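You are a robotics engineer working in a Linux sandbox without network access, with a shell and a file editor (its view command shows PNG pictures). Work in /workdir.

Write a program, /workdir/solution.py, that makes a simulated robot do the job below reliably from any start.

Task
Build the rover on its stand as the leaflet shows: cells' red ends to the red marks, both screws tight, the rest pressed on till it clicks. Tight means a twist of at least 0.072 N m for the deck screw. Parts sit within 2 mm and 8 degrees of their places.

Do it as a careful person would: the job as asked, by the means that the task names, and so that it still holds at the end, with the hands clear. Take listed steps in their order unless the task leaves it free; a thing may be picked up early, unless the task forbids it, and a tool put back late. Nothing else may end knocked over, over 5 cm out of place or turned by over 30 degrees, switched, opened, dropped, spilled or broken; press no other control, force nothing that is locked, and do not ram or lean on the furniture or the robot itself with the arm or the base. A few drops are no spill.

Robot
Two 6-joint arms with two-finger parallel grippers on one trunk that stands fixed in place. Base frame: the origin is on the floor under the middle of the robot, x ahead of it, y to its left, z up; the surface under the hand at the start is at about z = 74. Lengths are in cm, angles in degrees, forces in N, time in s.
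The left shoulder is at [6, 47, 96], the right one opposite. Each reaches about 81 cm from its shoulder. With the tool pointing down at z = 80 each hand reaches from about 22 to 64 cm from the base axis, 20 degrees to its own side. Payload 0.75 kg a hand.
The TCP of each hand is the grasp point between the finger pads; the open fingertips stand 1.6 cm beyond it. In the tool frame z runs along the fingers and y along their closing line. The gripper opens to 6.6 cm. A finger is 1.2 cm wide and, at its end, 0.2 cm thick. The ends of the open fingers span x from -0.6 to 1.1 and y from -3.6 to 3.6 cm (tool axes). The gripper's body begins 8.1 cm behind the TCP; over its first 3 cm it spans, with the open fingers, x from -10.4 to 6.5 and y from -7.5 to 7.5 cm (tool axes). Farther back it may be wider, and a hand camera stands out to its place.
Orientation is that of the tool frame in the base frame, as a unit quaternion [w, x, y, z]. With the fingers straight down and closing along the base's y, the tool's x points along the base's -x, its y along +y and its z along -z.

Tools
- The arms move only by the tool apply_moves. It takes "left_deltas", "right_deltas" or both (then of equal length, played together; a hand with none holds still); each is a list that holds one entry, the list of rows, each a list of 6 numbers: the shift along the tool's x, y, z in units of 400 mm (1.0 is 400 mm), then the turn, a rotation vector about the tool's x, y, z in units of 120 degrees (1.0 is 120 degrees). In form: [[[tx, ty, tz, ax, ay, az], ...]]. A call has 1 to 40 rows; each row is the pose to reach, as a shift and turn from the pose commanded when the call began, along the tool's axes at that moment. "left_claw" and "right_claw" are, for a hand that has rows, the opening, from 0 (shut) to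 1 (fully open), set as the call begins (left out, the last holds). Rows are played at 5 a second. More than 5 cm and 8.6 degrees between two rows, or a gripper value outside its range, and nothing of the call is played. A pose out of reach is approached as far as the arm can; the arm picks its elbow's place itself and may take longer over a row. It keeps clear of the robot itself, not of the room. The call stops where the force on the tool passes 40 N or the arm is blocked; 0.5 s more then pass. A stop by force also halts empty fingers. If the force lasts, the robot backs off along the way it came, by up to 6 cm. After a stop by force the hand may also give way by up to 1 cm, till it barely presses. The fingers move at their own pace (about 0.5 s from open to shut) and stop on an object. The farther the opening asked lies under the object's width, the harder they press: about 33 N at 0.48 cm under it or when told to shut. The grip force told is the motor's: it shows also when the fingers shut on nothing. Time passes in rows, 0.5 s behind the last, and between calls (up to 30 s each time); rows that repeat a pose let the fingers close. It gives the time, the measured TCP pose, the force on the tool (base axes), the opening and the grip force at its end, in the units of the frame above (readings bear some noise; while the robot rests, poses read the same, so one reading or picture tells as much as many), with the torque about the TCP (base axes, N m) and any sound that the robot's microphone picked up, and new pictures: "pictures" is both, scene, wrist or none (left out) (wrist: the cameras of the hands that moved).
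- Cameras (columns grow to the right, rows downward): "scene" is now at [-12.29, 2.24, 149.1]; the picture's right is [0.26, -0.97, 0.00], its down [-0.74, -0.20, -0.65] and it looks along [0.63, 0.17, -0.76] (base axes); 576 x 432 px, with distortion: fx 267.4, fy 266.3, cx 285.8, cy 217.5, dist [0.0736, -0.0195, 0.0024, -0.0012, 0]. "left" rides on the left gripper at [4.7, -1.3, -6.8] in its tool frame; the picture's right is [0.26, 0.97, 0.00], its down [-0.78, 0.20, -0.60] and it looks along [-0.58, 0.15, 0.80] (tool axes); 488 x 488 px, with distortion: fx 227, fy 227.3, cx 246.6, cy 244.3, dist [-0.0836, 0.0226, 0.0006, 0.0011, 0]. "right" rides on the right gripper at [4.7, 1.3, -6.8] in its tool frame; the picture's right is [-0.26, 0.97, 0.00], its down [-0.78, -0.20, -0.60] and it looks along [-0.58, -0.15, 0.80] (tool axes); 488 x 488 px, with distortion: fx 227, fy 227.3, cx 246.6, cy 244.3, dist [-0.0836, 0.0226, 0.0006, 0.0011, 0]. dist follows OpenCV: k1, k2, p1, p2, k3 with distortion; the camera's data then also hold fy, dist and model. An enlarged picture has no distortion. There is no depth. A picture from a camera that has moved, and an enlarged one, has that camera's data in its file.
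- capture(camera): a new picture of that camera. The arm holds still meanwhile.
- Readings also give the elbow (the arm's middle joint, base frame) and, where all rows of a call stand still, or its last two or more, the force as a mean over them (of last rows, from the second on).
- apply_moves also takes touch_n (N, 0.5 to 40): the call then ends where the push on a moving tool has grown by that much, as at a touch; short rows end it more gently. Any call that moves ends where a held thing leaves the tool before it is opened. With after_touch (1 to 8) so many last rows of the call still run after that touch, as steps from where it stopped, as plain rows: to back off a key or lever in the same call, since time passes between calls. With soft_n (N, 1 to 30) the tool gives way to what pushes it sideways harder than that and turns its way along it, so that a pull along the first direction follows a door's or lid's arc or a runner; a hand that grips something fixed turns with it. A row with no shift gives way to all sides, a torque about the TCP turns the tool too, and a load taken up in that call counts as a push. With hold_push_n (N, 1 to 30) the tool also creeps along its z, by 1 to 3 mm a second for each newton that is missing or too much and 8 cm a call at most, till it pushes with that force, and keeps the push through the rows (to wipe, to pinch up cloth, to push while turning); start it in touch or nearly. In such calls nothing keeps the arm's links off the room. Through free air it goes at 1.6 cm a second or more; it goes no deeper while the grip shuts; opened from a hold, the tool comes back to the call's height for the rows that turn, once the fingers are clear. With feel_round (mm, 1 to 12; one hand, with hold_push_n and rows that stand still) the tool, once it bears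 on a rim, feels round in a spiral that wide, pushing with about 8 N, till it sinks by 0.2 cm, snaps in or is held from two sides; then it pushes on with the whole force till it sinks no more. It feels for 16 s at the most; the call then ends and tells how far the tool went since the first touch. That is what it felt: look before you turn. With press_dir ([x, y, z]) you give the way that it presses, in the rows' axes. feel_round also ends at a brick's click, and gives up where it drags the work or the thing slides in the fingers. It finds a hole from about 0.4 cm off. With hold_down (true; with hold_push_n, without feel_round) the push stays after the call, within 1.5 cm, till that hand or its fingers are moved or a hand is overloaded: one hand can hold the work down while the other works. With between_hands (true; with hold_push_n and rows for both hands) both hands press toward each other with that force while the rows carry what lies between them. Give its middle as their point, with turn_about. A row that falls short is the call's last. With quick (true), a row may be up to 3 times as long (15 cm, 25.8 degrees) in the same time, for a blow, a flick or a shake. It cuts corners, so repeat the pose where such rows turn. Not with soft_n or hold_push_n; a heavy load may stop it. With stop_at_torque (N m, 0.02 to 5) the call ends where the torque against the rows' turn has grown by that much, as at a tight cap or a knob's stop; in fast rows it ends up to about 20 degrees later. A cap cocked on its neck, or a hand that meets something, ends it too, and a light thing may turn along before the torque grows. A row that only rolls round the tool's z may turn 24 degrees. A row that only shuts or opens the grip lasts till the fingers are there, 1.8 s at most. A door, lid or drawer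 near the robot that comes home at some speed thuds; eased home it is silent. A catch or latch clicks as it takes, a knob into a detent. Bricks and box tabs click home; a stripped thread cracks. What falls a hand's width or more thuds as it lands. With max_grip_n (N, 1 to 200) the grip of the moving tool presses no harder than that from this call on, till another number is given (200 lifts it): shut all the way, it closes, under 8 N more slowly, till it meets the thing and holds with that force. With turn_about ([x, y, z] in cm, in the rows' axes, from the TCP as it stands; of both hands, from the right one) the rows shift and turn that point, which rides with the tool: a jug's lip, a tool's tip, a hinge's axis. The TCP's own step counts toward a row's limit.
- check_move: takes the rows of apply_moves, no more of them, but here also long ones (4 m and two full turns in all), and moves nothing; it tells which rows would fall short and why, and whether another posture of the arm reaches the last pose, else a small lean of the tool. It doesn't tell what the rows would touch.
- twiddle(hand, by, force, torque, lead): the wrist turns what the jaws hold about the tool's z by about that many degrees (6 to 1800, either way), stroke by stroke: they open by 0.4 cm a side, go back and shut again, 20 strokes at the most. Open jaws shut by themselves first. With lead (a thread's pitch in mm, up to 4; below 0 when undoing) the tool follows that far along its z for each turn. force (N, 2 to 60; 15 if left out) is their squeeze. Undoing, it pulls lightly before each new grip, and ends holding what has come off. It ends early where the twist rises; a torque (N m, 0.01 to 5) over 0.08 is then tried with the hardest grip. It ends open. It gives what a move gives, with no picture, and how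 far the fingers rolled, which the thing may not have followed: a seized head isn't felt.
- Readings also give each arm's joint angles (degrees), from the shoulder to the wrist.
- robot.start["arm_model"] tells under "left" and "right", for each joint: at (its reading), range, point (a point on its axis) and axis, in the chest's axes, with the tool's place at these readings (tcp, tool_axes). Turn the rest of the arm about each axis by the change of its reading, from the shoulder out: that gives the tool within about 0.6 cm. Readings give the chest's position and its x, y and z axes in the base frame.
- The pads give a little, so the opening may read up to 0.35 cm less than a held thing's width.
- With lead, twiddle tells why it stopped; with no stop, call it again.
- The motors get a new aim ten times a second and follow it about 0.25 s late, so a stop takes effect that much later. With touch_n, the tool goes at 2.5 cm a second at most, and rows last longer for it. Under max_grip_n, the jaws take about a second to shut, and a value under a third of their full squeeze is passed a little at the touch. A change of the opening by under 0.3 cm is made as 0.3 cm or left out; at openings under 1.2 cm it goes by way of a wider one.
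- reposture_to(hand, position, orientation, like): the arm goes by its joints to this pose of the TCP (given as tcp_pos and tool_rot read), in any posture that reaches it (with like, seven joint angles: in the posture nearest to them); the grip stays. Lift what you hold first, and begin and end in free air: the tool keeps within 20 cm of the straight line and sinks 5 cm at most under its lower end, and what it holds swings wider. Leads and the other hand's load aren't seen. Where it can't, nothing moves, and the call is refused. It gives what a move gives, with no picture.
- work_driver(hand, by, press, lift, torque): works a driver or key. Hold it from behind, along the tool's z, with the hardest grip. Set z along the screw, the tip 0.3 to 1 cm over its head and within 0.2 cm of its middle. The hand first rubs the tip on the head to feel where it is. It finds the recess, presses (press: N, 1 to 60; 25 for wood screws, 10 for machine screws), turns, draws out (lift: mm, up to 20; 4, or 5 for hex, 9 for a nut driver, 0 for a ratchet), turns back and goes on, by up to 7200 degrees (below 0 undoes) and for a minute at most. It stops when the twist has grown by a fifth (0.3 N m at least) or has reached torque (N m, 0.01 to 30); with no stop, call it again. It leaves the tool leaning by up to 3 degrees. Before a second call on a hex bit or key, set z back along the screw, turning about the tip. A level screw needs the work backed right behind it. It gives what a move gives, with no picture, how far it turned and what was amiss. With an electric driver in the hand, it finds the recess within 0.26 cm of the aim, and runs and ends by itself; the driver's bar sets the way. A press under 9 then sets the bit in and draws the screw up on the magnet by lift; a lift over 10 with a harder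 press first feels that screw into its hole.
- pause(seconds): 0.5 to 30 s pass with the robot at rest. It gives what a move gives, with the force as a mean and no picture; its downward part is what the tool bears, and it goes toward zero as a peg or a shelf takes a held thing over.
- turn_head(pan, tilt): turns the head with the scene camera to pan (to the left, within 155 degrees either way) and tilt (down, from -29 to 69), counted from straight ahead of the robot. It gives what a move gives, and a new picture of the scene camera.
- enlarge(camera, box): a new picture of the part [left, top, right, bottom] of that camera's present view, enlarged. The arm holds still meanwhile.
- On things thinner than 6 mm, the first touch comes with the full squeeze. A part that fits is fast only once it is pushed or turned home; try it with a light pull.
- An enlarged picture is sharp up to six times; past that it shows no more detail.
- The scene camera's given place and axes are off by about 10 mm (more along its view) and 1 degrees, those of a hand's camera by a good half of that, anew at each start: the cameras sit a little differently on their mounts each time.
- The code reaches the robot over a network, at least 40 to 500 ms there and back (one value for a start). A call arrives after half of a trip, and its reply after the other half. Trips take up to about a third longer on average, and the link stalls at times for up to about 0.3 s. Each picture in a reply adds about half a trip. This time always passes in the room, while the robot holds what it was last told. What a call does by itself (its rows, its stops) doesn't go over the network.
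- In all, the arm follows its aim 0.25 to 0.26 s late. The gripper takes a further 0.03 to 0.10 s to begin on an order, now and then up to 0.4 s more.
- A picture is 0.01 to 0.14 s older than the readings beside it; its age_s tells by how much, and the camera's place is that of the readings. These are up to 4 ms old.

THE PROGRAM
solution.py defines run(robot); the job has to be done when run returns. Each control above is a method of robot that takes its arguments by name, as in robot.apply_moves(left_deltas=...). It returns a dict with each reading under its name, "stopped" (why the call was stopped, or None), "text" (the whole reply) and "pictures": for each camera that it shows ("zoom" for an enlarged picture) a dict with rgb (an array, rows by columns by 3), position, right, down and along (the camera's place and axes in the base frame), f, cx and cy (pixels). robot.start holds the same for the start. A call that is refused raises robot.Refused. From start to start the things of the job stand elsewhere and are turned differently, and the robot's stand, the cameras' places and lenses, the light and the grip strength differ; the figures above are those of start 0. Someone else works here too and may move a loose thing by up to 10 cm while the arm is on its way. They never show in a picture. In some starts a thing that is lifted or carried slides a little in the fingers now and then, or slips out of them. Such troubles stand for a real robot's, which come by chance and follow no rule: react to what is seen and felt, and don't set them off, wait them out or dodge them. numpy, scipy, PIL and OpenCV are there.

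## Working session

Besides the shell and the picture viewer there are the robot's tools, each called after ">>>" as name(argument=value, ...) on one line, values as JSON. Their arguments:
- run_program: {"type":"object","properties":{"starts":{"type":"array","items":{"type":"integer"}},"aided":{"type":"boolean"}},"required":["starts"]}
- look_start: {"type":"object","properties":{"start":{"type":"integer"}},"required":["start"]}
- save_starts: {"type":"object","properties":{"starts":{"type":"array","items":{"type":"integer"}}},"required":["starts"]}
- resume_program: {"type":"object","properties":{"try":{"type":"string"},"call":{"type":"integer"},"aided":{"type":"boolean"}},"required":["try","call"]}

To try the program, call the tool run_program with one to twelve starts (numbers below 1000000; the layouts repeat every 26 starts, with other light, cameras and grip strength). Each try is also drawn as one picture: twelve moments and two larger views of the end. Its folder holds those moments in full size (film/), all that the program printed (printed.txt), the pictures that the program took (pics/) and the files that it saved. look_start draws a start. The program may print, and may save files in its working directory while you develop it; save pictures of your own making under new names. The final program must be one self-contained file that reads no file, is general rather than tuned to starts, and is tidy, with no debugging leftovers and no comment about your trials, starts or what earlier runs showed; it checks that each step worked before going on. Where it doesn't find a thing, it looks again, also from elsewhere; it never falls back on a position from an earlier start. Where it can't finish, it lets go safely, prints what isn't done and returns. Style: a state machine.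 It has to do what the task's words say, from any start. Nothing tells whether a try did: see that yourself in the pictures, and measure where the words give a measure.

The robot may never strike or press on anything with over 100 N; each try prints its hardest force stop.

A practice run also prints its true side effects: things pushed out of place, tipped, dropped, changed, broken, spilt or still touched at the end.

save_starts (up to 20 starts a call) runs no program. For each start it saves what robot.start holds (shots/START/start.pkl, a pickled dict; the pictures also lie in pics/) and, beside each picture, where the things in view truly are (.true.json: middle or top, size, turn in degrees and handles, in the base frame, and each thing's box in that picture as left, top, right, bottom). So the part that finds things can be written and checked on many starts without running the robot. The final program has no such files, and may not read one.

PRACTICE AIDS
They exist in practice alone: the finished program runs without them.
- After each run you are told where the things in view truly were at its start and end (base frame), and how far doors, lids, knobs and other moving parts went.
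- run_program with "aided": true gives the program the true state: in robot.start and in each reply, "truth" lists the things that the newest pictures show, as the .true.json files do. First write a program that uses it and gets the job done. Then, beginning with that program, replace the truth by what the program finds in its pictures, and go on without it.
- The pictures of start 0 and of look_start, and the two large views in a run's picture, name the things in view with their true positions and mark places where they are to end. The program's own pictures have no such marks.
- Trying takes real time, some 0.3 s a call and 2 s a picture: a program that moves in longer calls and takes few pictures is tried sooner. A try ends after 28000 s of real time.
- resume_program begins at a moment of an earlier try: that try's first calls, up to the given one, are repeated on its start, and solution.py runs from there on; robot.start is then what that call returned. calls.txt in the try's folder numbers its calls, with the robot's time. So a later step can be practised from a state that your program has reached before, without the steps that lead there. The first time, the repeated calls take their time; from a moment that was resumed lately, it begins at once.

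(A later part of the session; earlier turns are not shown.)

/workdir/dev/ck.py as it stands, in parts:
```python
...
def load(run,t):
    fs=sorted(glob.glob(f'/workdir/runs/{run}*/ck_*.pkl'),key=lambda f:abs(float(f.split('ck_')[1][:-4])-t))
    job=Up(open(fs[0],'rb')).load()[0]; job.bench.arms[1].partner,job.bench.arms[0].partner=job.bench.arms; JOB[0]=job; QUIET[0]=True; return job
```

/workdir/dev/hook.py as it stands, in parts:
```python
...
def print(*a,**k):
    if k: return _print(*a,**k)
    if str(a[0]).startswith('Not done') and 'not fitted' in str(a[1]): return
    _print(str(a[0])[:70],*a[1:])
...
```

```bash
cd /workdir; sed -n 1,94p src/e_arm.py
```

```text
# ---------------------------------------------------------------- cameras and arms

class Trouble(Exception):
    """A step did not work out."""


def camera_pose(picture):
    return pose(np.c_[picture["right"], picture["down"], picture["along"]], picture["position"])


class Camera:
    def __init__(self, robot, name):
        first = robot.start["pictures"][name]
        self.robot, self.name, self.tint = robot, name, table_tint(first["rgb"])
        self.size, self.focal = np.array(first["rgb"].shape[1::-1]), first["f"]
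        self.centre, self.bulge = np.array([first["cx"], first["cy"]]), first.get("dist", (0, 0))

    def enlarged(self, slopes):
        """An enlarged picture that holds the rays (x, y, 1) with these slopes."""
        slopes = np.clip(slopes, -1.3, 1.3)
        r2 = (slopes ** 2).sum(1, keepdims=True)
        pixels = slopes * (1 + self.bulge[0] * r2 + self.bulge[1] * r2 ** 2) * self.focal + self.centre
        low, high = np.clip(pixels.min(0), 0, self.size), np.clip(pixels.max(0), 0, self.size)
        half = self.size / 2 * np.clip(((high - low) / self.size).max(), 1 / 6, 0.96)
        middle = np.clip((low + high) / 2, half, self.size - half)
        window = [int(round(v)) for v in np.r_[middle - half, middle + half]]
        return self.robot.enlarge(camera=self.name, box=window)["pictures"]["zoom"]

    def look(self, eye, points, margin):
        """A view of points, with a margin (cm) round them."""
        seen = apply(inv(eye), points)
        depth = np.maximum(seen[:, 2:], 0.5)
        picture = self.enlarged(np.vstack([(seen[:, :2] + m) / depth for m in (-margin, margin)]))
        return View(balanced(picture["rgb"], self.tint), picture["f"], (picture["cx"] - 0.5, picture["cy"] - 0.5), eye)


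FULL_OPENING = 6.6
TIPS = shift(0.3, 0, 1.7)  # the frame of the fingertips in that of the tool
STIFFNESS = np.radians([185.0, 200, 325, 63, 70, 20])  # N m a degree
HAND_MIDDLE = np.array([0, 0, -10.0])
FAST, SLOW, STIRRING = (4.0, 7.0), (0.5, 2.0), (0.07, 0.7)  # cm and degrees a row

# What is learnt about an arm from pictures: where its base stands, the zeros of its joints, how the camera sits,
# what is left over at the present place, and how the load sits in the fingers.
BASE, ZEROS, MOUNT, LOCAL, GRIP = (np.arange(6) + 6 * k for k in range(5))
DOUBTS = np.array([(1.3, 1.3, 0.3, 0.3, 0.3, 0.8), (0.7, 0.4, 0.4, 3.5, 1.5, 2.2), (0.35, 0.35, 0.6, 0.5, 0.6, 0.6),
                   (0.025, 0.025, 0.025, 0.08, 0.08, 0.08), (0, 0, 0, 0, 0, 0)])

# How far the motors stop short of their aims: by a bias and a band of friction, both growing with the hand's lever.
BIAS, BIAS_RATE = np.array([(0, 0.13, -0.31, 0, 0, 0), (0, 3.17, 0, 4.6, 2.5, 0)])
BAND, BAND_RATE = np.array([(0.14, 0.33, 0.33, 0.14, 0.15, 0.16), (0, 1.58, 0, 0, 0, 0)])
SCATTER = np.array([0.15, 0.25, 0.3, 0.45, 0.4, 0.45])

# Spheres that cover the hand, in the frame of the fingertips. Those of the fingers, mostly mere points, move with them.
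HAND_SPHERES = np.array([(x, y, -10.2, 1.35) for y in np.linspace(-6.8, 6.8, 7)
                         for x in (-2.9 + 0.03 * y * y, 1.5 - 0.013 * y * y)]
                        + [(-1.5, 0, -13.4, 3.3), (-5.6, 0, -13.9, 2.4), (-8.3, 0, -13.3, 2.6), (0, 0, -18, 3.6)]
                        + [(x, y, z, 1.3) for x, z in ((-10.4, -12.1), (-10.6, -13.2), (4.8, -9.7)) for y in (-1.3, 1.3)])
FINGER_SPHERES = np.array([(x, y, -back, 0) for back in (0, 0.4, 0.9, 1.5, 2.2, 3, 4)
                           for x in np.linspace(-0.5 - 0.365 * back, 0.5 + 0.195 * back, 3 if back < 2 else 4)
                           for y in (0.103 * back, 0.143 + 0.448 * back)]
                          + [(x, y, -back, 1.1) for xs, y, back in (((-1.4, 1.0), 1.6, 5.2), ((-1.8, 1.5), 1.9, 6.6),
                                                                    ((-1.3, 1.1), 1.9, 8.3)) for x in xs])


def hand_spheres(tips, opening):
    """Centres (..., n, 3) and radii of the spheres of a hand at poses (..., 4, 4) of its fingertips."""
    local = np.vstack([HAND_SPHERES, FINGER_SPHERES, FINGER_SPHERES * [1, -1, 1, 1]])
    sides = np.repeat([0, 0.5, -0.5], [len(HAND_SPHERES), len(FINGER_SPHERES), len(FINGER_SPHERES)])
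    centres = local[:, :3] + (np.asarray(opening)[..., None] * sides)[..., None] * EY
    return centres @ np.swapaxes(tips[..., :3, :3], -1, -2) + tips[..., None, :3, 3], local[:, 3]


class Arm:
    """One arm. Its joints are the motors' angles; its poses are those of the true fingertips on the bench."""

    def __init__(self, robot, hand):
        self.robot, self.hand, self.camera = robot, hand, Camera(robot, hand)
        self.state, self.doubt = np.zeros(DOUBTS.size), np.diag(DOUBTS.ravel() ** 2)
        self.bias, self.band, self.weight = BIAS.copy(), BAND.copy(), 0.0
        self.joints, self.load, self.seat, self.in_step, self.parked = None, None, np.eye(4), False, False
        self.shut, self.heard, self.partner = False, "", None
        self.read(robot.start)
        self.aim = self.reading
        self.mount = inv(self.reading @ TIPS) @ camera_pose(robot.start["pictures"][hand])

    def read(self, reply):
        w, x, y, z = reply[self.hand + "_tool_rot"]
        self.reading = pose(Rotation.from_quat([x, y, z, w]).as_matrix(), reply[self.hand + "_tcp_pos"])
        self.opening, self.heard = reply[self.hand + "_gripper_width"], self.heard + str(reply.get("heard") or "")
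        self.force = np.array(reply[self.hand + "_wrist_force"])
        rough = np.delete(reply[self.hand + "_joint angles"], 2).astype(float)
```

```bash
cd /workdir; sed -n 95,178p src/a_core.py; python3 - <<'E'
import pickle,glob,numpy as np
s=pickle.load(open('shots/0/start.pkl','rb'))
print([j['range'] for j in s['arm_model']['left']['joints']] if 'joints' in s['arm_model']['left'] else s['arm_model']['left'])
for f in sorted(glob.glob('runs/*/torque.txt')):
    try: d=np.loadtxt(f,ndmin=2)
    except: continue
    if d.shape[1]<19: continue
    k=d[:,8]>67
    if k.any():
        i=d[:,8].argmax(); print(f[5:16],k.sum(),d[i,0],d[i,7:13].round(1),(d[i,2]-d[i,8]).round(1), (d[k,2]-d[k,8]).max().round(1))
E
```

```text
# ---------------------------------------------------------------- kinematics

SHOULDER = {"left": np.array([6.0, 47.0, 96.0]), "right": np.array([6.0, -47.0, 96.0])}
MIRROR = {"left": np.array([-1.0, 1, 1, -1, 1, -1]), "right": np.ones(6)}
UPPER_ARM, FOREARM, HAND_LENGTH = np.array([5.955, 0, 30.0]), 30.0, 19.97
JOINT_LOW = np.array([-170.0, -100, 16, -165, 9, -170])
JOINT_HIGH = np.array([170.0, 69.5, 172, 165, 123, 170])


def axis_turns(axis, degrees):
    """Rotation matrices about y (axis 1) or z (axis 2) for an array of angles."""
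    c, s = np.cos(np.radians(degrees)), np.sin(np.radians(degrees))
    i, j = (axis + 1) % 3, (axis + 2) % 3
    out = np.zeros(c.shape + (3, 3))
    out[..., axis, axis] = 1
    out[..., i, i] = out[..., j, j] = c
    out[..., j, i], out[..., i, j] = s, -s
    return out


def links(hand, joints):
    """Elbow, wrist, the forearm's axes and the tool's pose for joint angles (..., 6)."""
    q = np.asarray(joints, float) * MIRROR[hand]
    upper = axis_turns(2, q[..., 0]) @ axis_turns(1, q[..., 1])
    elbow = SHOULDER[hand] + upper @ UPPER_ARM
    fore = upper @ axis_turns(1, q[..., 2]) @ axis_turns(2, q[..., 3])
    wrist = elbow + fore[..., 2] * FOREARM
    tool = np.zeros(q.shape[:-1] + (4, 4))
    tool[..., :3, :3] = fore @ axis_turns(1, q[..., 4]) @ axis_turns(2, q[..., 5])
    tool[..., :3, 3] = wrist + tool[..., :3, 2] * HAND_LENGTH
    tool[..., 3, 3] = 1
    return elbow, wrist, fore, tool


def forward(hand, joints):
    return links(hand, joints)[3]


def inverse(hand, tool):
    """Joint angles (..., 6) for tool poses; NaN where the arm is too short."""
    rot = tool[..., :3, :3]
    w = tool[..., :3, 3] - rot[..., 2] * HAND_LENGTH - SHOULDER[hand]
    radius, upper = np.hypot(w[..., 0], w[..., 1]), norm(UPPER_ARM)
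    cos = (radius ** 2 + w[..., 2] ** 2 - upper ** 2 - FOREARM ** 2) / (2 * upper * FOREARM)
    bend = np.arccos(np.where(abs(cos) <= 1, cos, np.nan))
    lean = np.arctan2(radius, w[..., 2]) - np.arctan2(FOREARM * np.sin(bend), upper + FOREARM * np.cos(bend))
    waist, kink = np.arctan2(w[..., 1], w[..., 0]), np.arctan2(UPPER_ARM[0], UPPER_ARM[2])
    fore = axis_turns(2, np.degrees(waist)) @ axis_turns(1, np.degrees(lean + bend))
    m = np.swapaxes(fore, -1, -2) @ rot
    q = [waist, lean - kink, bend + kink, np.arctan2(m[..., 1, 2], m[..., 0, 2]),
         np.arccos(np.clip(m[..., 2, 2], -1, 1)), np.arctan2(m[..., 2, 1], -m[..., 2, 0])]
    return np.degrees(np.stack(q, -1)) * MIRROR[hand]


def joint_margin(joints):
    """Degrees to the nearest joint limit; negative outside the limits or out of reach."""
    return np.nan_to_num(np.minimum(joints - JOINT_LOW, JOINT_HIGH - joints), nan=-99.0).min(-1)


def joint_torques(hand, joints, point, force):
    """The torques (N m) with which the joints give a force (N) at a point of the tool's frame."""
    elbow, wrist, fore, tool = links(hand, joints)
    waist = np.radians(joints[..., 0] * MIRROR[hand][0])
    across = np.stack([-np.sin(waist), np.cos(waist), 0 * waist], -1)
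    at = tool[..., :3, :3] @ point + tool[..., :3, 3]
    axes = (EZ, across, across, fore[..., 2], fore[..., 1], tool[..., :3, 2])
    pivots = (SHOULDER[hand], SHOULDER[hand], elbow, wrist, wrist, wrist)
    return np.stack([(a * np.cross(at - p, force)).sum(-1) for a, p in zip(axes, pivots)], -1) * MIRROR[hand] / 100


def rates(function, values, point, indices=None):
    """How a pose, seen at one of its points, steps with each of the values that it depends on."""
    now, out = function(values), np.zeros((6, len(values)))
    for k in range(len(values)) if indices is None else indices:
        out[:, k] = step_to(now, function(values + 0.01 * (np.arange(len(values)) == k)), point) / 0.01
    return out


def path_lengths(poses, shift_unit, turn_unit):
    """The lengths of the steps between poses, counted in the larger of their shifts and turns."""
    shifts = np.linalg.norm(np.diff(poses[:, :3, 3], axis=0), axis=1)
    cos = (np.einsum("nij,nij->n", poses[1:, :3, :3], poses[:-1, :3, :3]) - 1) / 2
    return np.maximum(shifts / shift_unit, np.degrees(np.arccos(np.clip(cos, -1, 1))) / turn_unit)
{'at': [38.44, -1.33, 0.0, 86.25, 0.04, 95.8, 38.29], 'range': [[-175.0, 175.0], [-104.0, 70.0], [0.0, 0.0], [2.0, 178.0], [-175.0, 175.0], [-105.0, 126.0], [-175.0, 175.0]], 'point': [[6.0, 47.0, -4.8], [6.0, 47.0, 0.0], [6.0, 47.0, 0.0], [10.12, 43.73, 30.13], [25.72, 31.35, 31.9], [33.52, 25.15, 32.79], [33.41, 25.23, 22.32]], 'axis': [[0.0, 0.0, -1.0], [0.6217, 0.7832, 0.0], [0.0, 0.0, 0.0], [0.6217, 0.7832, 0.0], [-0.7801, 0.6193, -0.0886], [0.6218, 0.7832, -0.0008], [0.0103, -0.0072, 0.9999]], 'slides': [False, False, False, False, False, False, False], 'tcp': [33.32, 25.3, 12.82], 'tool_axes': [[-1.0, 0.0019, 0.0095], [0.002, 1.0, 0.0072], [-0.0095, 0.0072, -0.9999]]}
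018_start4/ 6 1.0 [  41.8   67.8   42.9  -21.6   31.5 -129.2] -0.5 -0.2
019_start0/ 2 0.0 [  66.8   67.9   41.4  -41.8   54.6 -102.1] -0.8 -0.7
019_start3/ 5 1.0 [ 25.6  69.6  26.8   9.4  81.8 101.7] -1.3 0.3
021_start0/ 6 0.0 [  66.9   67.7   42.2  -41.9   54.3 -101.4] -0.8 -0.8
021_start1/ 6 1.0 [  41.1   68.6   38.6  -16.5   44.5 -136.2] -0.6 -0.1
021_start2/ 9 0.0 [ 31.6  69.   40.   33.8  38.7 131.5] -0.2 -0.1
028_start0/ 2 0.0 [  66.8   67.5   42.1  -42.    54.2 -102.1] -0.7 -0.7
033_start0/ 10 0.0 [ 28.1  69.7  30.3  39.6 115.6  45.7] 0.3 0.3
038_start0/ 5 0.0 [  66.7   67.6   41.2  -41.7   54.6 -102.6] -0.7 -0.2
038_start1/ 8 1.0 [  41.1   69.1   38.1  -18.8   44.2 -135.6] -0.6 -0.2
038_start2/ 11 0.0 [ 42.7  69.2  37.7 -11.   39.8  28.6] -0.4 1.7
038_start3/ 29 0.0 [ 54.8  69.3  23.7   9.6  78.7 -35.5] -0.7 1.5
041_start0/ 3 0.0 [ 47.9  69.4  23.9  -3.9  72.5 -18.7] -0.6 -0.5
041_start1/ 14 0.0 [  57.6   68.4   35.8  -41.7   60.8 -108.1] -2.0 3.9
041_start2/ 5 1.0 [  40.    69.3   40.     2.3   31.9 -159. ] -0.5 -0.4
041_start3/ 3 1.0 [  35.8   68.6   36.7    2.7   47.  -157. ] -0.4 -0.4
043_start3/ 8 0.0 [ 54.7  69.3  23.8  10.1  79.  -36.9] 2.0 2.0<stdin>:5: UserWarning: loadtxt: input contained no data: "runs/023_start0/torque.txt"
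```

```bash
cd /workdir; sed -n 42,300p src/g_plan.py
```

```text
# Spots of parts, in their frames, on which a hand can hold the rover down.
HOLDS = {"chassis": [(x, y, 0) for x in (-4.35, 4.35) for y in (-3.7, -2.5, -0.8, 0.3)],
         "deck": [(x, y, 0) for x, y in ((-0.7, -2.5), (0.7, -2.5), (0, -2.9), (-1.6, -1.7), (1.6, -1.7), (0, -0.2))],
         "shield": [(0, -0.35, 1.8)]}

# For each kind: the middle of a grip, the line on which the fingers close, the width there, and how poor a grip it is.
DOME_GRIPS = [((0, 0, 1.1), EX, 1.3, 0), ((0, 0, 1.0), EZ, 2.0, 1.5)]
GRIPS = {
    "motor": [((0, y, z), EX, 1.87, abs(y - 0.1)) for y in (0.1, 0.8, -1.6) for z in (0.35, -0.35)]
    + [((0, 0.1, 0), EZ, 2.25, 0.5)],
    "clip": [((0, 0, 1.9), EX, 3.4, 0), ((0, 0, 2.45), EY, 1.2, 0.3)] + [((x, 0, 1.35), EZ, 2.7, 1.5) for x in (-1.5, 1.5)],
    "cell": [((x, 0, 0), EY, 1.85, 0.5 * abs(x)) for x in (0, -1, 1, -2.2, 2.2)],
    "bumper": [((x, -1.27, 0.9), EY, 0.625, 0.4 * abs(x)) for x in (0, -0.4, 0.4, -2.4, 2.4)]
    + [((x, -0.44, 0.7), EY, 2.28, 2.5) for x in (-4.2, 4.2)] + [((x, 0.1, 0.7), EX, 1.4, 3) for x in (-4.2, 4.2)],
    "deck": [((0, y, -0.3), EX, 5.79, 0.5 * abs(y - 0.3)) for y in (0.3, -1.2, 1.8, -3.5, 4.1)],
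    "screw": [((0, 0, 0.2), EX, 0.9, 0), ((0, 0, -0.43), EZ, 1.68, 2.5)],
    "controller": [((0, y, 0.65), EX, 3.8, 0.6 * abs(y)) for y in (0, -1.5, 1.5)] + [((0, 0, 0.65), EY, 5.6, 0.7)],
    "shield": [((0, 0, 0.75), EX, 3.4, 0), ((0, 0, 1.1), EY, 3.52, 0.3)],
    "sonar": [((0, 0, 0.6), EX, 2.78, 0), ((0, 0.13, 1.9), EX, 4.5, 0.4), ((0, 0.13, 1.56), EZ, 3.12, 1.5)],
    "red dome": DOME_GRIPS, "green dome": DOME_GRIPS,
    "antenna": [((0, 0, 1.1), EX, 1.57, 0), ((0, 0, 2.7), EX, 0.55, 3)],
    "wheel": [((0.93, 0, 0), EY, 5.2, 0), ((0.94, 0, 1.3), EX, 1.88, 1.0)]}
BITES = ((0, 0.25, 0), (0, 0.55, 0.2), (0, 0.02, 0.8), (0.25, 0.2, 0.5), (-0.25, 0.2, 0.5))  # sideways, deep, how poor
SIGHT = unit((-4.4, 0, 8.5))  # from a hand's camera to its fingertips, in their frame
PICK_SLACK, RELEASE_SLACK, HELD_GIVE, APPROACH = 1.1, 0.5, 0.12, 4.0
RELAY_COST, AWKWARD, STRAY_FORCE, STRAY_SLOPE = 5.0, 9.0, 3.5, 0.25
DRIVER_WIDTH, DRIVER_LIFT, DRIVER_WEIGHT = 4.2, 7.5, 3.0


def symmetries(kind):
    if kind in ROUND:
        return np.array([spin(*ROUND[kind] * angle) for angle in range(0, 360, 15)])
    return np.array([spin(0, 0, angle) for angle in ((0, 180) if kind in ("clip", "shield") else (0,))])


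class Grasps:
    """Ways to hold a kind of part, as poses of the fingertips in the part's frame.

    Each has a width, a cost, and a depth by which the fingers may seem to cut into other things."""

    def __init__(self, kind, poses, widths, costs, gives):
        self.kind, self.poses, self.widths, self.costs, self.gives = kind, poses, widths, costs, gives

    def around(self, t):
        """The poses (symmetry, grasp) of the fingertips on a part at a pose."""
        return t @ symmetries(self.kind)[:, None] @ self.poses

    def with_that_of(self, arm):
        return Grasps(self.kind, np.vstack([self.poses, inv(arm.held())[None]]), np.r_[self.widths, arm.opening + 0.1],
                      np.r_[self.costs, 0], np.r_[self.gives, HELD_GIVE])

    def likeness(self, grasp):
        """How alike each of the grasps is to another, from 0 to 1."""
        apart = np.linalg.norm(self.poses[:, :3, 3] - grasp[:3, 3], axis=1)
        return np.exp(-apart - 3 * np.linalg.norm(self.poses[:, :3, 2] - grasp[:3, 2], axis=1))


@functools.cache
def grasps_of(kind):
    found = []
    for middle, across, width, poor in GRIPS[kind]:
        base = pose(np.c_[np.roll(across, -1), across, np.roll(across, 1)], middle)
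        for flip, angle, (side, deep, worse) in itertools.product((0, 180), range(0, 360, 10), BITES):
            found.append((base @ spin(0, angle, 0) @ spin(0, 0, flip) @ shift(side, 0, deep), width, poor + worse, 0.03))
    columns = [np.array(column) for column in zip(*found)]
    if kind in ("screw", "antenna"):  # seen along their axes, these don't show how they sit
        columns[2] += 3 * ramp((abs(columns[0][:, 2, :3] @ SIGHT) - 0.7) / 0.25)
    keep = gaps([Thing(kind, np.eye(4))], *hand_spheres(columns[0], columns[1] + 0.1)).min(1) > -0.03
    return Grasps(kind, *[column[keep] for column in columns])


def way_in(tips):
    """The way on which fingertips come down to their poses: half along the fingers, half from above."""
    return APPROACH * unit(tips[..., :3, 2] - EZ)


def backed(tips, way):
    out = tips.copy()
    out[..., :3, 3] -= way
    return out


def over_table(tips, opening):
    """How high the lowest corner of the fingertips is over the table."""
    return tips[..., 2, 3] - 0.5 * abs(tips[..., 2, 0]) - (opening / 2 + 0.15) * abs(tips[..., 2, 1]) - TABLE_TOP


def shortfall(room, wanted, weight):
    return np.where(room < 0, np.inf, weight * ramp(1 - room / wanted) ** 2)


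def hand_costs(arm, tips, openings, things, lead_in, gives=0.03, slack=0.0):
    """How awkward it is for an arm to work at poses (..., 4, 4) of its fingertips; infinite where it can't.

    The hand comes and goes on its usual way, and also on a lead-in, with the fingers closer by the slack."""
    shape, tips = tips.shape[:-2], tips.reshape(-1, 4, 4)
    openings, gives = (np.broadcast_to(values, shape).ravel() for values in (openings, gives))
    costs = np.full(len(tips), np.inf)
    lowest = over_table(tips, openings) + gives
    body = (tips[:, 2, :3] @ HAND_SPHERES[:, :3].T - HAND_SPHERES[:, 3]).min(1) + tips[:, 2, 3] - TABLE_TOP
    live = np.nonzero((lowest > 0) & (body > 0))[0]
    ways = [way_in(tips[live]), np.broadcast_to(lead_in, (len(live), 3))]
    joints = arm.solve(np.array([tips[live]] + [backed(tips[live], way) for way in ways]))
    found = (shortfall(joint_margin(joints).min(0), 12, 3) + shortfall(lowest[live], 0.2, 1.5)
             + shortfall(body[live] - 0.4, 1.7, 4) + 0.6 * (1 + tips[live, 2, 2])
             + 4 * ramp((0.8 - tips[live, 2, :3] @ unit(arm.mount[:3, 3])) / 0.5) ** 2)
    if things:
        some = np.nonzero(found < np.inf)[0]
        room = np.inf
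        for way, closer in zip(ways, (0, slack)):
            centres, radii = arm.spheres(joints[0, some], openings[live[some]] - closer, False)
            for share in (0, 0.2, 0.5, 1):
                room = np.minimum(room, gaps(things, centres - way[some, None] * share, radii))
        found[some] += (shortfall(room[:, radii == 0].min(1) + gives[live[some]], 0.4, 5)
                        + shortfall(room[:, radii > 0].min(1) - 0.2, 1.9, 7))
    costs[live] = found
    return costs.reshape(shape)


def easiest(arms, tips, openings, penalties, things, lead_in=-2.5 * EZ):
    """Of many poses of the fingertips the least awkward one for any of some arms, as cost, arm and index."""
    best, (openings, penalties) = (np.inf, None, None), np.broadcast_arrays(openings, penalties, tips[:, 0, 0])[:2]
    for arm in arms:
        costs = hand_costs(arm, tips, openings, (), lead_in) + penalties
        for some in np.array_split(np.argsort(costs), len(costs) // 300 + 1):
            if costs[some[0]] >= best[0]:
                break
            found = hand_costs(arm, tips[some], openings[some], things, lead_in) + penalties[some]
            if found.min() < best[0]:
                best = found.min(), arm, some[found.argmin()]
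    return best


class Options:
    """For each arm and grasp, the cheapest of some variants of a pose of the fingertips.

    Obstacles are taken into account only for those that come into question."""

    def __init__(self, bench, tips, openings, penalties, gives, things, lead_in=-2.5 * EZ, slack=0.0):
        self.bench, self.tips, self.things, self.lead_in, self.slack = bench, tips, things, lead_in, slack
        self.openings, self.penalties, self.gives = (np.broadcast_to(values, tips.shape[:2]) for values in (
            np.minimum(openings, FULL_OPENING), penalties, gives))
        self.all = np.array([hand_costs(arm, tips, self.openings, (), lead_in, gives) for arm in bench.arms]) + penalties
        self.costs, self.checked, self.extra = self.all.min(1), np.zeros(self.all.shape, bool), np.zeros(self.all.shape)

    def check(self, side, grasp, rest):
        """Whether the best variant of a grasp was checked already; if not, the most promising options now are."""
        if self.checked[side, self.all[side, :, grasp].argmin(), grasp]:
            return True
        promise = np.where(self.checked[side], np.inf, self.all[side] + rest)
        promise[self.all[side, :, grasp].argmin(), grasp] = -1
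        order = np.argsort(promise.ravel())[:60]
        some = np.unravel_index(order[promise.ravel()[order] < np.inf], promise.shape)
        self.all[side][some] = self.penalties[some] + self.extra[side][some] + hand_costs(
            self.bench.arms[side], self.tips[some], self.openings[some], self.things, self.lead_in, self.gives[some],
            self.slack)
        self.checked[side][some], self.costs = True, self.all.min(1)
        return False

    def disfavour(self, side, tips, cost):
        """Gives an extra cost to the options with an arm's fingertips near a pose. False if they had it already."""
        alike = np.linalg.norm((self.tips - tips)[..., :3, :] * [1, 1, 1, 0.3], axis=(2, 3)) < 0.6
        more = np.maximum(cost * alike - self.extra[side], 0)
        self.extra[side] += more
        self.all[side] += more
        self.costs = self.all.min(1)
        return more.any()

    def chosen(self, side, grasp):
        variant = self.all[side, :, grasp].argmin()
        return self.tips[variant, grasp], self.openings[variant, grasp]


def pick_options(bench, part, grasps, shunned, things):
    """The grasps on a lying part, also askew: it then turns into line as the fingers close."""
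    straight = grasps.around(part.pose)
    tips, askew = [], np.repeat([0, -12, 12, -24, 24], len(straight))[:, None]
    for angle in askew[::len(straight), 0]:
        tips.append(straight.copy())
        tips[-1][..., :3, :3] = turn(0, 0, angle) @ straight[..., :3, :3]
    tips = np.concatenate(tips)
    penalties = grasps.costs + abs(askew) / 6 + 8 * tips[..., 2, 1] ** 2 + 2 * sum(map(grasps.likeness, shunned))
    return Options(bench, tips, grasps.widths + PICK_SLACK + abs(askew) * (0.02 + 0.008 * grasps.widths), penalties,
                   grasps.gives, things)


def pick_cost(bench, part, things):
    """How awkward it is to get any proper grasp on a part among things."""
    options = pick_options(bench, part, grasps_of(part.kind), (), things)
    while options.costs.min() < np.inf and not options.check(*np.unravel_index(options.costs.argmin(), options.costs.shape), 0):
        pass
    return options.costs.min()


def holding_options(bench, arm, grasps):
    """The one option of an arm that holds a part already, by the last of the grasps."""
    options = Options(bench, grasps.around(arm.tips() @ arm.held())[:1], arm.opening, np.inf, 0, ())
    options.checked[:], options.costs[bench.arms.index(arm), -1] = True, 0
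    return options


def free_places(bench, part, count):
    """Places on the table that are well clear of everything else, spread out and near to the arms."""
    places = np.array(list(itertools.product(np.arange(24, 56.0), np.arange(-50, 51.0), [TABLE_TOP + 0.6])))
    places = places[bench.inside(places) > 0.5 * part.shape.radius - 2]
    room = gaps(bench.things([part]), places, most=7.0)
    chosen = []
    while len(chosen) < count and len(places):
        best = (room - 0.05 * places[:, 0] - 0.03 * abs(places[:, 1])).argmax()
        chosen.append(places[best] - 0.6 * EZ)
        apart = np.linalg.norm(places - places[best], axis=1) > 8
        places, room = places[apart], room[apart]
    return chosen


class Plan:
    """The next move with a part: to its seat if one grasp will do for that, else to a place on the table."""

    def __init__(self, bench, part, seat, relays, shunned):
        self.part, self.cost, grasps = part, np.inf, grasps_of(part.kind)
        holder = next((arm for arm in bench.arms if arm.load is part), None)
        grasps = grasps.with_that_of(holder) if holder else grasps
        self.picks = (holding_options(bench, holder, grasps) if holder
                      else pick_options(bench, part, grasps, shunned, bench.things()))
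        off_line = np.linalg.norm(np.cross(grasps.poses[:, :3, 3] - seat.spot, seat.way @ seat.pose[:3, :3]), axis=1)
        penalties = (2 * grasps.costs + 4 * sum(map(grasps.likeness, shunned))
                     + np.where(seat.clicks & (off_line > 2), np.inf, 0))
        self.stops = [Options(bench, grasps.around(bench.rover @ seat.goal), grasps.widths + RELEASE_SLACK, penalties,
                              grasps.gives, bench.things([part]), bench.rover[:3, :3] @ seat.way * (seat.stroke + 1.5),
                              RELEASE_SLACK)]
        if relays:
            self.add_stops(bench, grasps)
        for _ in range(300):
            moves = self.cheapest()
            if not moves or (all([options.check(side, grasp, rest) for options, side, grasp, rest in moves])
                             and self.leaves_room(bench, seat, *moves[-1][1:3])):
                break
        else:
            return
        if moves:
            (_, side, grasp, rest), (stop, *_) = moves[:2]
            self.arm, self.cost = bench.arms[side], self.picks.costs[side, grasp] + rest[grasp]
            self.grasp, self.width = grasps.poses[grasp], grasps.widths[grasp]
            tips, self.opening = self.picks.chosen(side, grasp)
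            self.pick = inv(part.pose) @ tips
            self.goal, self.direct = stop.chosen(side, grasp)[0] @ inv(self.grasp), stop is self.stops[0]

    def leaves_room(self, bench, seat, side, grasp):
        """Whether a way of fitting the part stands; one that keeps the other hand from holding the rover gets dearer."""
        stop, (tips, opening) = self.stops[0], self.stops[0].chosen(side, grasp)
        if not seat.tips_rover:
            return True
        hold, _ = holding_pose(bench, bench.arms[side], [backed(tips, stop.lead_in), tips], opening,
                               apply(bench.rover @ seat.pose, seat.spot), seat.burden)
        return hold is not None or not stop.disfavour(side, tips, 14 if seat.clicks else 7)

    def add_stops(self, bench, grasps):
        kind, others = self.part.kind, bench.things([self.part])
        for place in free_places(bench, self.part, 9):
```

```bash
cd /workdir; sed -n 300,500p src/g_plan.py
```

```text
        for place in free_places(bench, self.part, 9):
            for rest, risk in TABLE_RESTS[kind]:
                for t in yawed(kind, [rest], place, 20):
                    room = gaps(others, apply(t, SHAPES[kind].hull)).min()
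                    if room > 1:
                        tips = grasps.around(t)
                        tips = tips if upright(kind, t) or kind not in ROUND else tips[::12]
                        self.stops.append(Options(bench, tips, grasps.widths + PICK_SLACK,
                                                  grasps.costs + risk + (3 - room) / 4, grasps.gives, others))

    def cheapest(self):
        """The cheapest chain of pickings and settings down, each as options, arm, grasp and the cost of the rest."""
        costs = np.array([stop.costs for stop in self.stops])
        onward = [np.r_[0, np.full(len(costs) - 1, np.inf)]]
        for _ in range(2 if len(costs) > 1 else 0):
            carried = (costs + onward[-1][:, None, None]).min(0)
            onward.append(np.r_[0, RELAY_COST + (costs[1:] + carried).min((1, 2))])
        moves, source = [], self.picks
        for later in onward[::-1]:
            options = costs + later[:, None, None]
            total = source.costs + options.min(0)
            if total.min() == np.inf:
                return None
            side, grasp = np.unravel_index(total.argmin(), total.shape)
            stop = self.stops[options[:, side, grasp].argmin()]
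            moves += [(source, side, grasp, options.min(0)[side]), (stop, side, grasp, source.costs[side])]
            if stop is self.stops[0]:
                return moves
            source = stop


class Shift:
    """A plan to pinch a part anyhow and put it down at a free place, where it is easier to get at."""

    def __init__(self, bench, part, holder=None):
        self.part, self.width, self.direct = part, None, False
        if holder:
            self.cost, self.arm, tips, self.opening = 0, holder, holder.tips(), holder.opening + PICK_SLACK
            part.pose = tips @ holder.held()
        else:
            self.cost, self.arm, tips, self.opening = self.pinch(bench, part, bench.things())
        places, others = free_places(bench, part, 9), bench.things([part])
        if self.cost == np.inf or not places:
            self.cost = np.inf
            return
        self.pick = self.grasp = inv(part.pose) @ tips
        to_plumb = Rotation.align_vectors([-EZ], [tips[:3, 2]])[0].as_rotvec(degrees=True)
        for share in (0, 0.33, 0.67, 1):
            tipped = spin(*share * to_plumb) @ part.pose
            points = apply(tipped, part.shape.hull)
            foot = np.r_[points.mean(0)[:2], min(points[:, 2].min(), over_table(tipped @ self.grasp, self.opening) + TABLE_TOP)]
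            goals = np.array([shift(*place) @ spin(0, 0, yaw) @ shift(*-foot) @ tipped
                              for place in places for yaw in range(0, 360, 10)])
            room = np.array([gaps(others, apply(t, part.shape.hull)).min() for t in goals])
            cost, _, best = easiest([self.arm], goals @ self.grasp, self.opening, shortfall(room - 0.5, 2.5, 4), others)
            if cost < np.inf:
                self.goal = goals[best]
                return
        self.cost = np.inf

    @staticmethod
    def pinch(bench, part, things):
        """The least awkward of many pinches on the middles of a part's pieces, as cost, arm, pose and opening."""
        random, sizes = bench.random, np.diff(part.shape.bounds, axis=1)[:, 0]
        middles = np.vstack([(part.shape.bounds.mean(1) + share * sizes * np.eye(3)[sizes.argmax(1)])[sizes.min(1) > 0.3]
                             for share in (0, 0, -0.25, 0.25)])
        low, high = np.array([(-180, 115, -35, -0.3, 0.1, 1.3), (360, 180, 35, 0.3, 0.55, FULL_OPENING)])

        def poses(choices):
            """Each choice holds three angles, two depths of the bite, the opening, a half turn and a piece."""
            tips = np.tile(np.eye(4), (len(choices), 1, 1))
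            tips[:, :3, :3] = Rotation.from_euler("ZYZ", choices[:, :3] + choices[:, 6:7] * EZ, degrees=True).as_matrix()
            tips[:, :3, 3] = apply(part.pose, choices[:, 7:]) + (tips[:, :3, [0, 2]] @ choices[:, 3:5, None])[..., 0]
            return tips

        def best_of(arm, choices):
            tips = poses(choices)
            across = abs(tips[:, :3, 1] @ part.pose[:3, :3])
            if part.kind in ROUND:
                across = np.c_[across @ ROUND[part.kind], np.linalg.norm(across * (1 - ROUND[part.kind]), axis=1)]
            bite = np.minimum(choices[:, 4], 0.55 - abs(choices[:, 3])) + 0.15 * (part.kind not in ROUND or part.kind == "screw")
            penalties = (8 * (1 - across.max(1)) + 8 * tips[:, 2, 1] ** 2 + 0.15 * choices[:, 5] + 16 * ramp(1 - bite / 0.45) ** 2
                         + 0.3 * np.linalg.norm(choices[:, 7:] - part.shape.centre, axis=1))
            cost, _, best = easiest([arm], tips, choices[:, 5], penalties, things)
            return cost, choices[best or 0]

        def drawn_by_lot(count):
            return np.c_[random.uniform(low, high, (count, 6)), random.choice((0, 180), count), random.choice(middles, count)]

        found = []
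        for arm in bench.arms:
            choices = drawn_by_lot(30000)
            margins = joint_margin(arm.solve(poses(choices)))
            angles = random.choice(choices[margins >= min(-4, np.quantile(margins, 0.98)), :3], len(choices))
            cost, choice = best_of(arm, np.c_[angles, choices[:, 3:]])
            for scale in (1, 0.6, 0.3, 0.15) * int(cost < np.inf):
                choices = np.tile(choice, (1500, 1))
                choices[1:, :6] += scale * random.normal(0, (12, 6, 10, 0.15, 0.1, 0.5), (1499, 6))
                choices[:, :6] = np.clip(choices[:, :6], low, high)
                cost, choice = best_of(arm, choices)
            found.append((cost, arm, poses(choice[None])[0], choice[5]))
        return min(found, key=lambda option: option[0])


def shift_plan(bench, part):
    """The best plan to shift a part, or, if that makes it much easier, first one that is in the way."""
    plan = Shift(bench, part)
    for other in sorted(bench.loose, key=lambda other: norm(other.centre - part.centre)):
        if plan.cost > AWKWARD and other is not part and norm(other.centre - part.centre) < 20 and other.shifts < 2:
            if Shift.pinch(bench, part, bench.things([other]))[0] + 3 < plan.cost:
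                first = Shift(bench, other)
                if first.cost < plan.cost:
                    return first
    return plan


def best_plan(bench, parts, seat, shunned=()):
    """The best plan for any of some like parts; grasps like the shunned ones are avoided."""
    best = min((Plan(bench, part, seat, False, shunned) for part in parts), key=lambda plan: plan.cost)
    if best.cost > RELAY_COST + 3:
        best = min([best] + [Plan(bench, part, seat, True, shunned) for part in parts], key=lambda plan: plan.cost)
    for part in parts:
        if best.cost == np.inf:
            holder = next((arm for arm in bench.arms if arm.load is part), None)
            best = Shift(bench, part, holder) if holder else shift_plan(bench, part)
    if best.cost == np.inf:
        raise Trouble(f"there is no way to bring the {seat.kind} to its place")
    return best


def pressing_pose(arms, points, penalties, way, things):
    """The easiest pose of shut fingertips that press along a way on one of some points, as cost, arm, pose and point."""
    angles = np.array(list(itertools.product(range(0, 360, 20), (0, 14, 28, 40, 50, 60), range(0, 360, 30))))
    tips = np.tile(np.eye(4), (len(angles), 1, 1))
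    tips[:, :3, :3] = (Rotation.align_vectors([way], [EZ])[0] * Rotation.from_euler("ZYZ", angles, degrees=True)).as_matrix()
    tips[:, :3, 3] = -np.clip(3 * tips[:, :3, 0] @ way, -0.5, 0.5)[:, None] * tips[:, :3, 0]
    awkward = angles[:, 1] ** 2 / 900 + 3 * abs(tips[:, :3, 1] @ way)
    placed = np.concatenate([shift(*point) @ tips for point in points])
    cost, arm, best = easiest(arms, backed(placed, 0.45 * way), 0, np.add.outer(penalties, awkward).ravel(), things, 2 * way)
    return (cost, arm, placed[best], best // len(tips)) if arm else (cost, None, None, None)


def holding_spots(bench):
    return np.array([apply(thing.pose, spot) for thing in bench.fitted for spot in HOLDS.get(thing.kind, ())])


def holding_pose(bench, arm, poses, opening, place, force):
    """Where and how hard the other hand holds the rover down while an arm goes through some poses and presses at a place.

    The force, in the rover's frame, may stray; it must not tip the rover over any edge of what the stand bears."""
    spots, place = holding_spots(bench), apply(inv(bench.rover), place)
    outward, reach = BORNE[:, :2], BORNE[:, 2]
    forces = force + STRAY_FORCE * np.vstack([normals(force), -normals(force)])
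    moments = ((place[2] + 0.3) * forces[:, :2] @ outward.T - forces[:, 2:] * (outward @ place[:2] - reach)).max(0)
    local = apply(inv(bench.rover), spots)
    levers = reach - local[:, :2] @ outward.T - STRAY_SLOPE * (local[:, 2:] + 0.3)
    needed = np.maximum(moments / np.maximum(levers, 0.3), 0).max(1)
    things = bench.things() + [thing for tips in poses + [backed(poses[-1], way_in(poses[-1]))]
                               for thing in obstacles(arm, arm.solve(tips), opening)]
    _, helper, tips, best = pressing_pose([arm.partner], spots, needed / 3 + 6 * ramp(0.6 - levers.min(1)), -EZ, things)
    return (tips, np.clip(needed[best] + 5, 10, 22)) if helper else (None, 0)


def poking_pose(bench, seat, spot):
    """The arm and the pose with which to press on a spot of a part, best so that the other hand can hold the rover."""
    found = []
    for arm in bench.arms:
        cost, able, tips, _ = pressing_pose([arm], [spot], [0], bench.rover[:3, :3] @ seat.way, bench.things())
        if able:
            unheld = seat.tips_rover and holding_pose(bench, arm, [tips], 0, spot, seat.burden)[0] is None
            found.append((cost + 14 * unheld, arm, tips))
    return min(found, key=lambda option: option[0], default=(0, None, None))[1:]


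def driving_pose(bench, arm, grasp, head):
    """The easiest pose of the driver with its bit on a screw's head, and its cost."""
    poses = np.array([shift(*head) @ spin(0, 0, yaw) for yaw in range(0, 360, 5)])
    cost, _, best = easiest([arm], poses @ grasp, DRIVER_WIDTH, 0, bench.things([bench.driver]))
    return poses[best or 0], cost


def driver_grasp(bench, heads):
    """An arm and a grasp on the driver's side with which it gets to the screws, and from which its camera sees the bit."""
    found = []
    for arm, yaw, tilt, height, bite in itertools.product(bench.arms, range(0, 360, 90), range(40, 95, 10), (13.3, 15.3),
                                                          (0.9, 1.5)):
        grasp = shift(0, 0, height) @ spin(0, 0, yaw) @ spin(0, 180 - tilt, 0) @ spin(0, 0, 180) @ shift(0, 0, bite)
        eye = apply(grasp, arm.mount[:3, 3])
        cost = hand_costs(arm, (bench.driver.pose @ grasp)[None], FULL_OPENING, bench.things(), -DRIVER_LIFT * EZ)[0]
        cost += 8 * ramp((0.26 - abs(eye[:2]).max() / eye[2]) / 0.08) + (1.5 - bite)
        for head in heads:
            cost += driving_pose(bench, arm, grasp, head)[1] if cost < np.inf else 0
        found.append((cost, arm, grasp))
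    cost, arm, grasp = min(found, key=lambda option: option[0])
    if cost == np.inf:
        raise Trouble("there is no way to bring the driver to the screws")
    return arm, grasp
```

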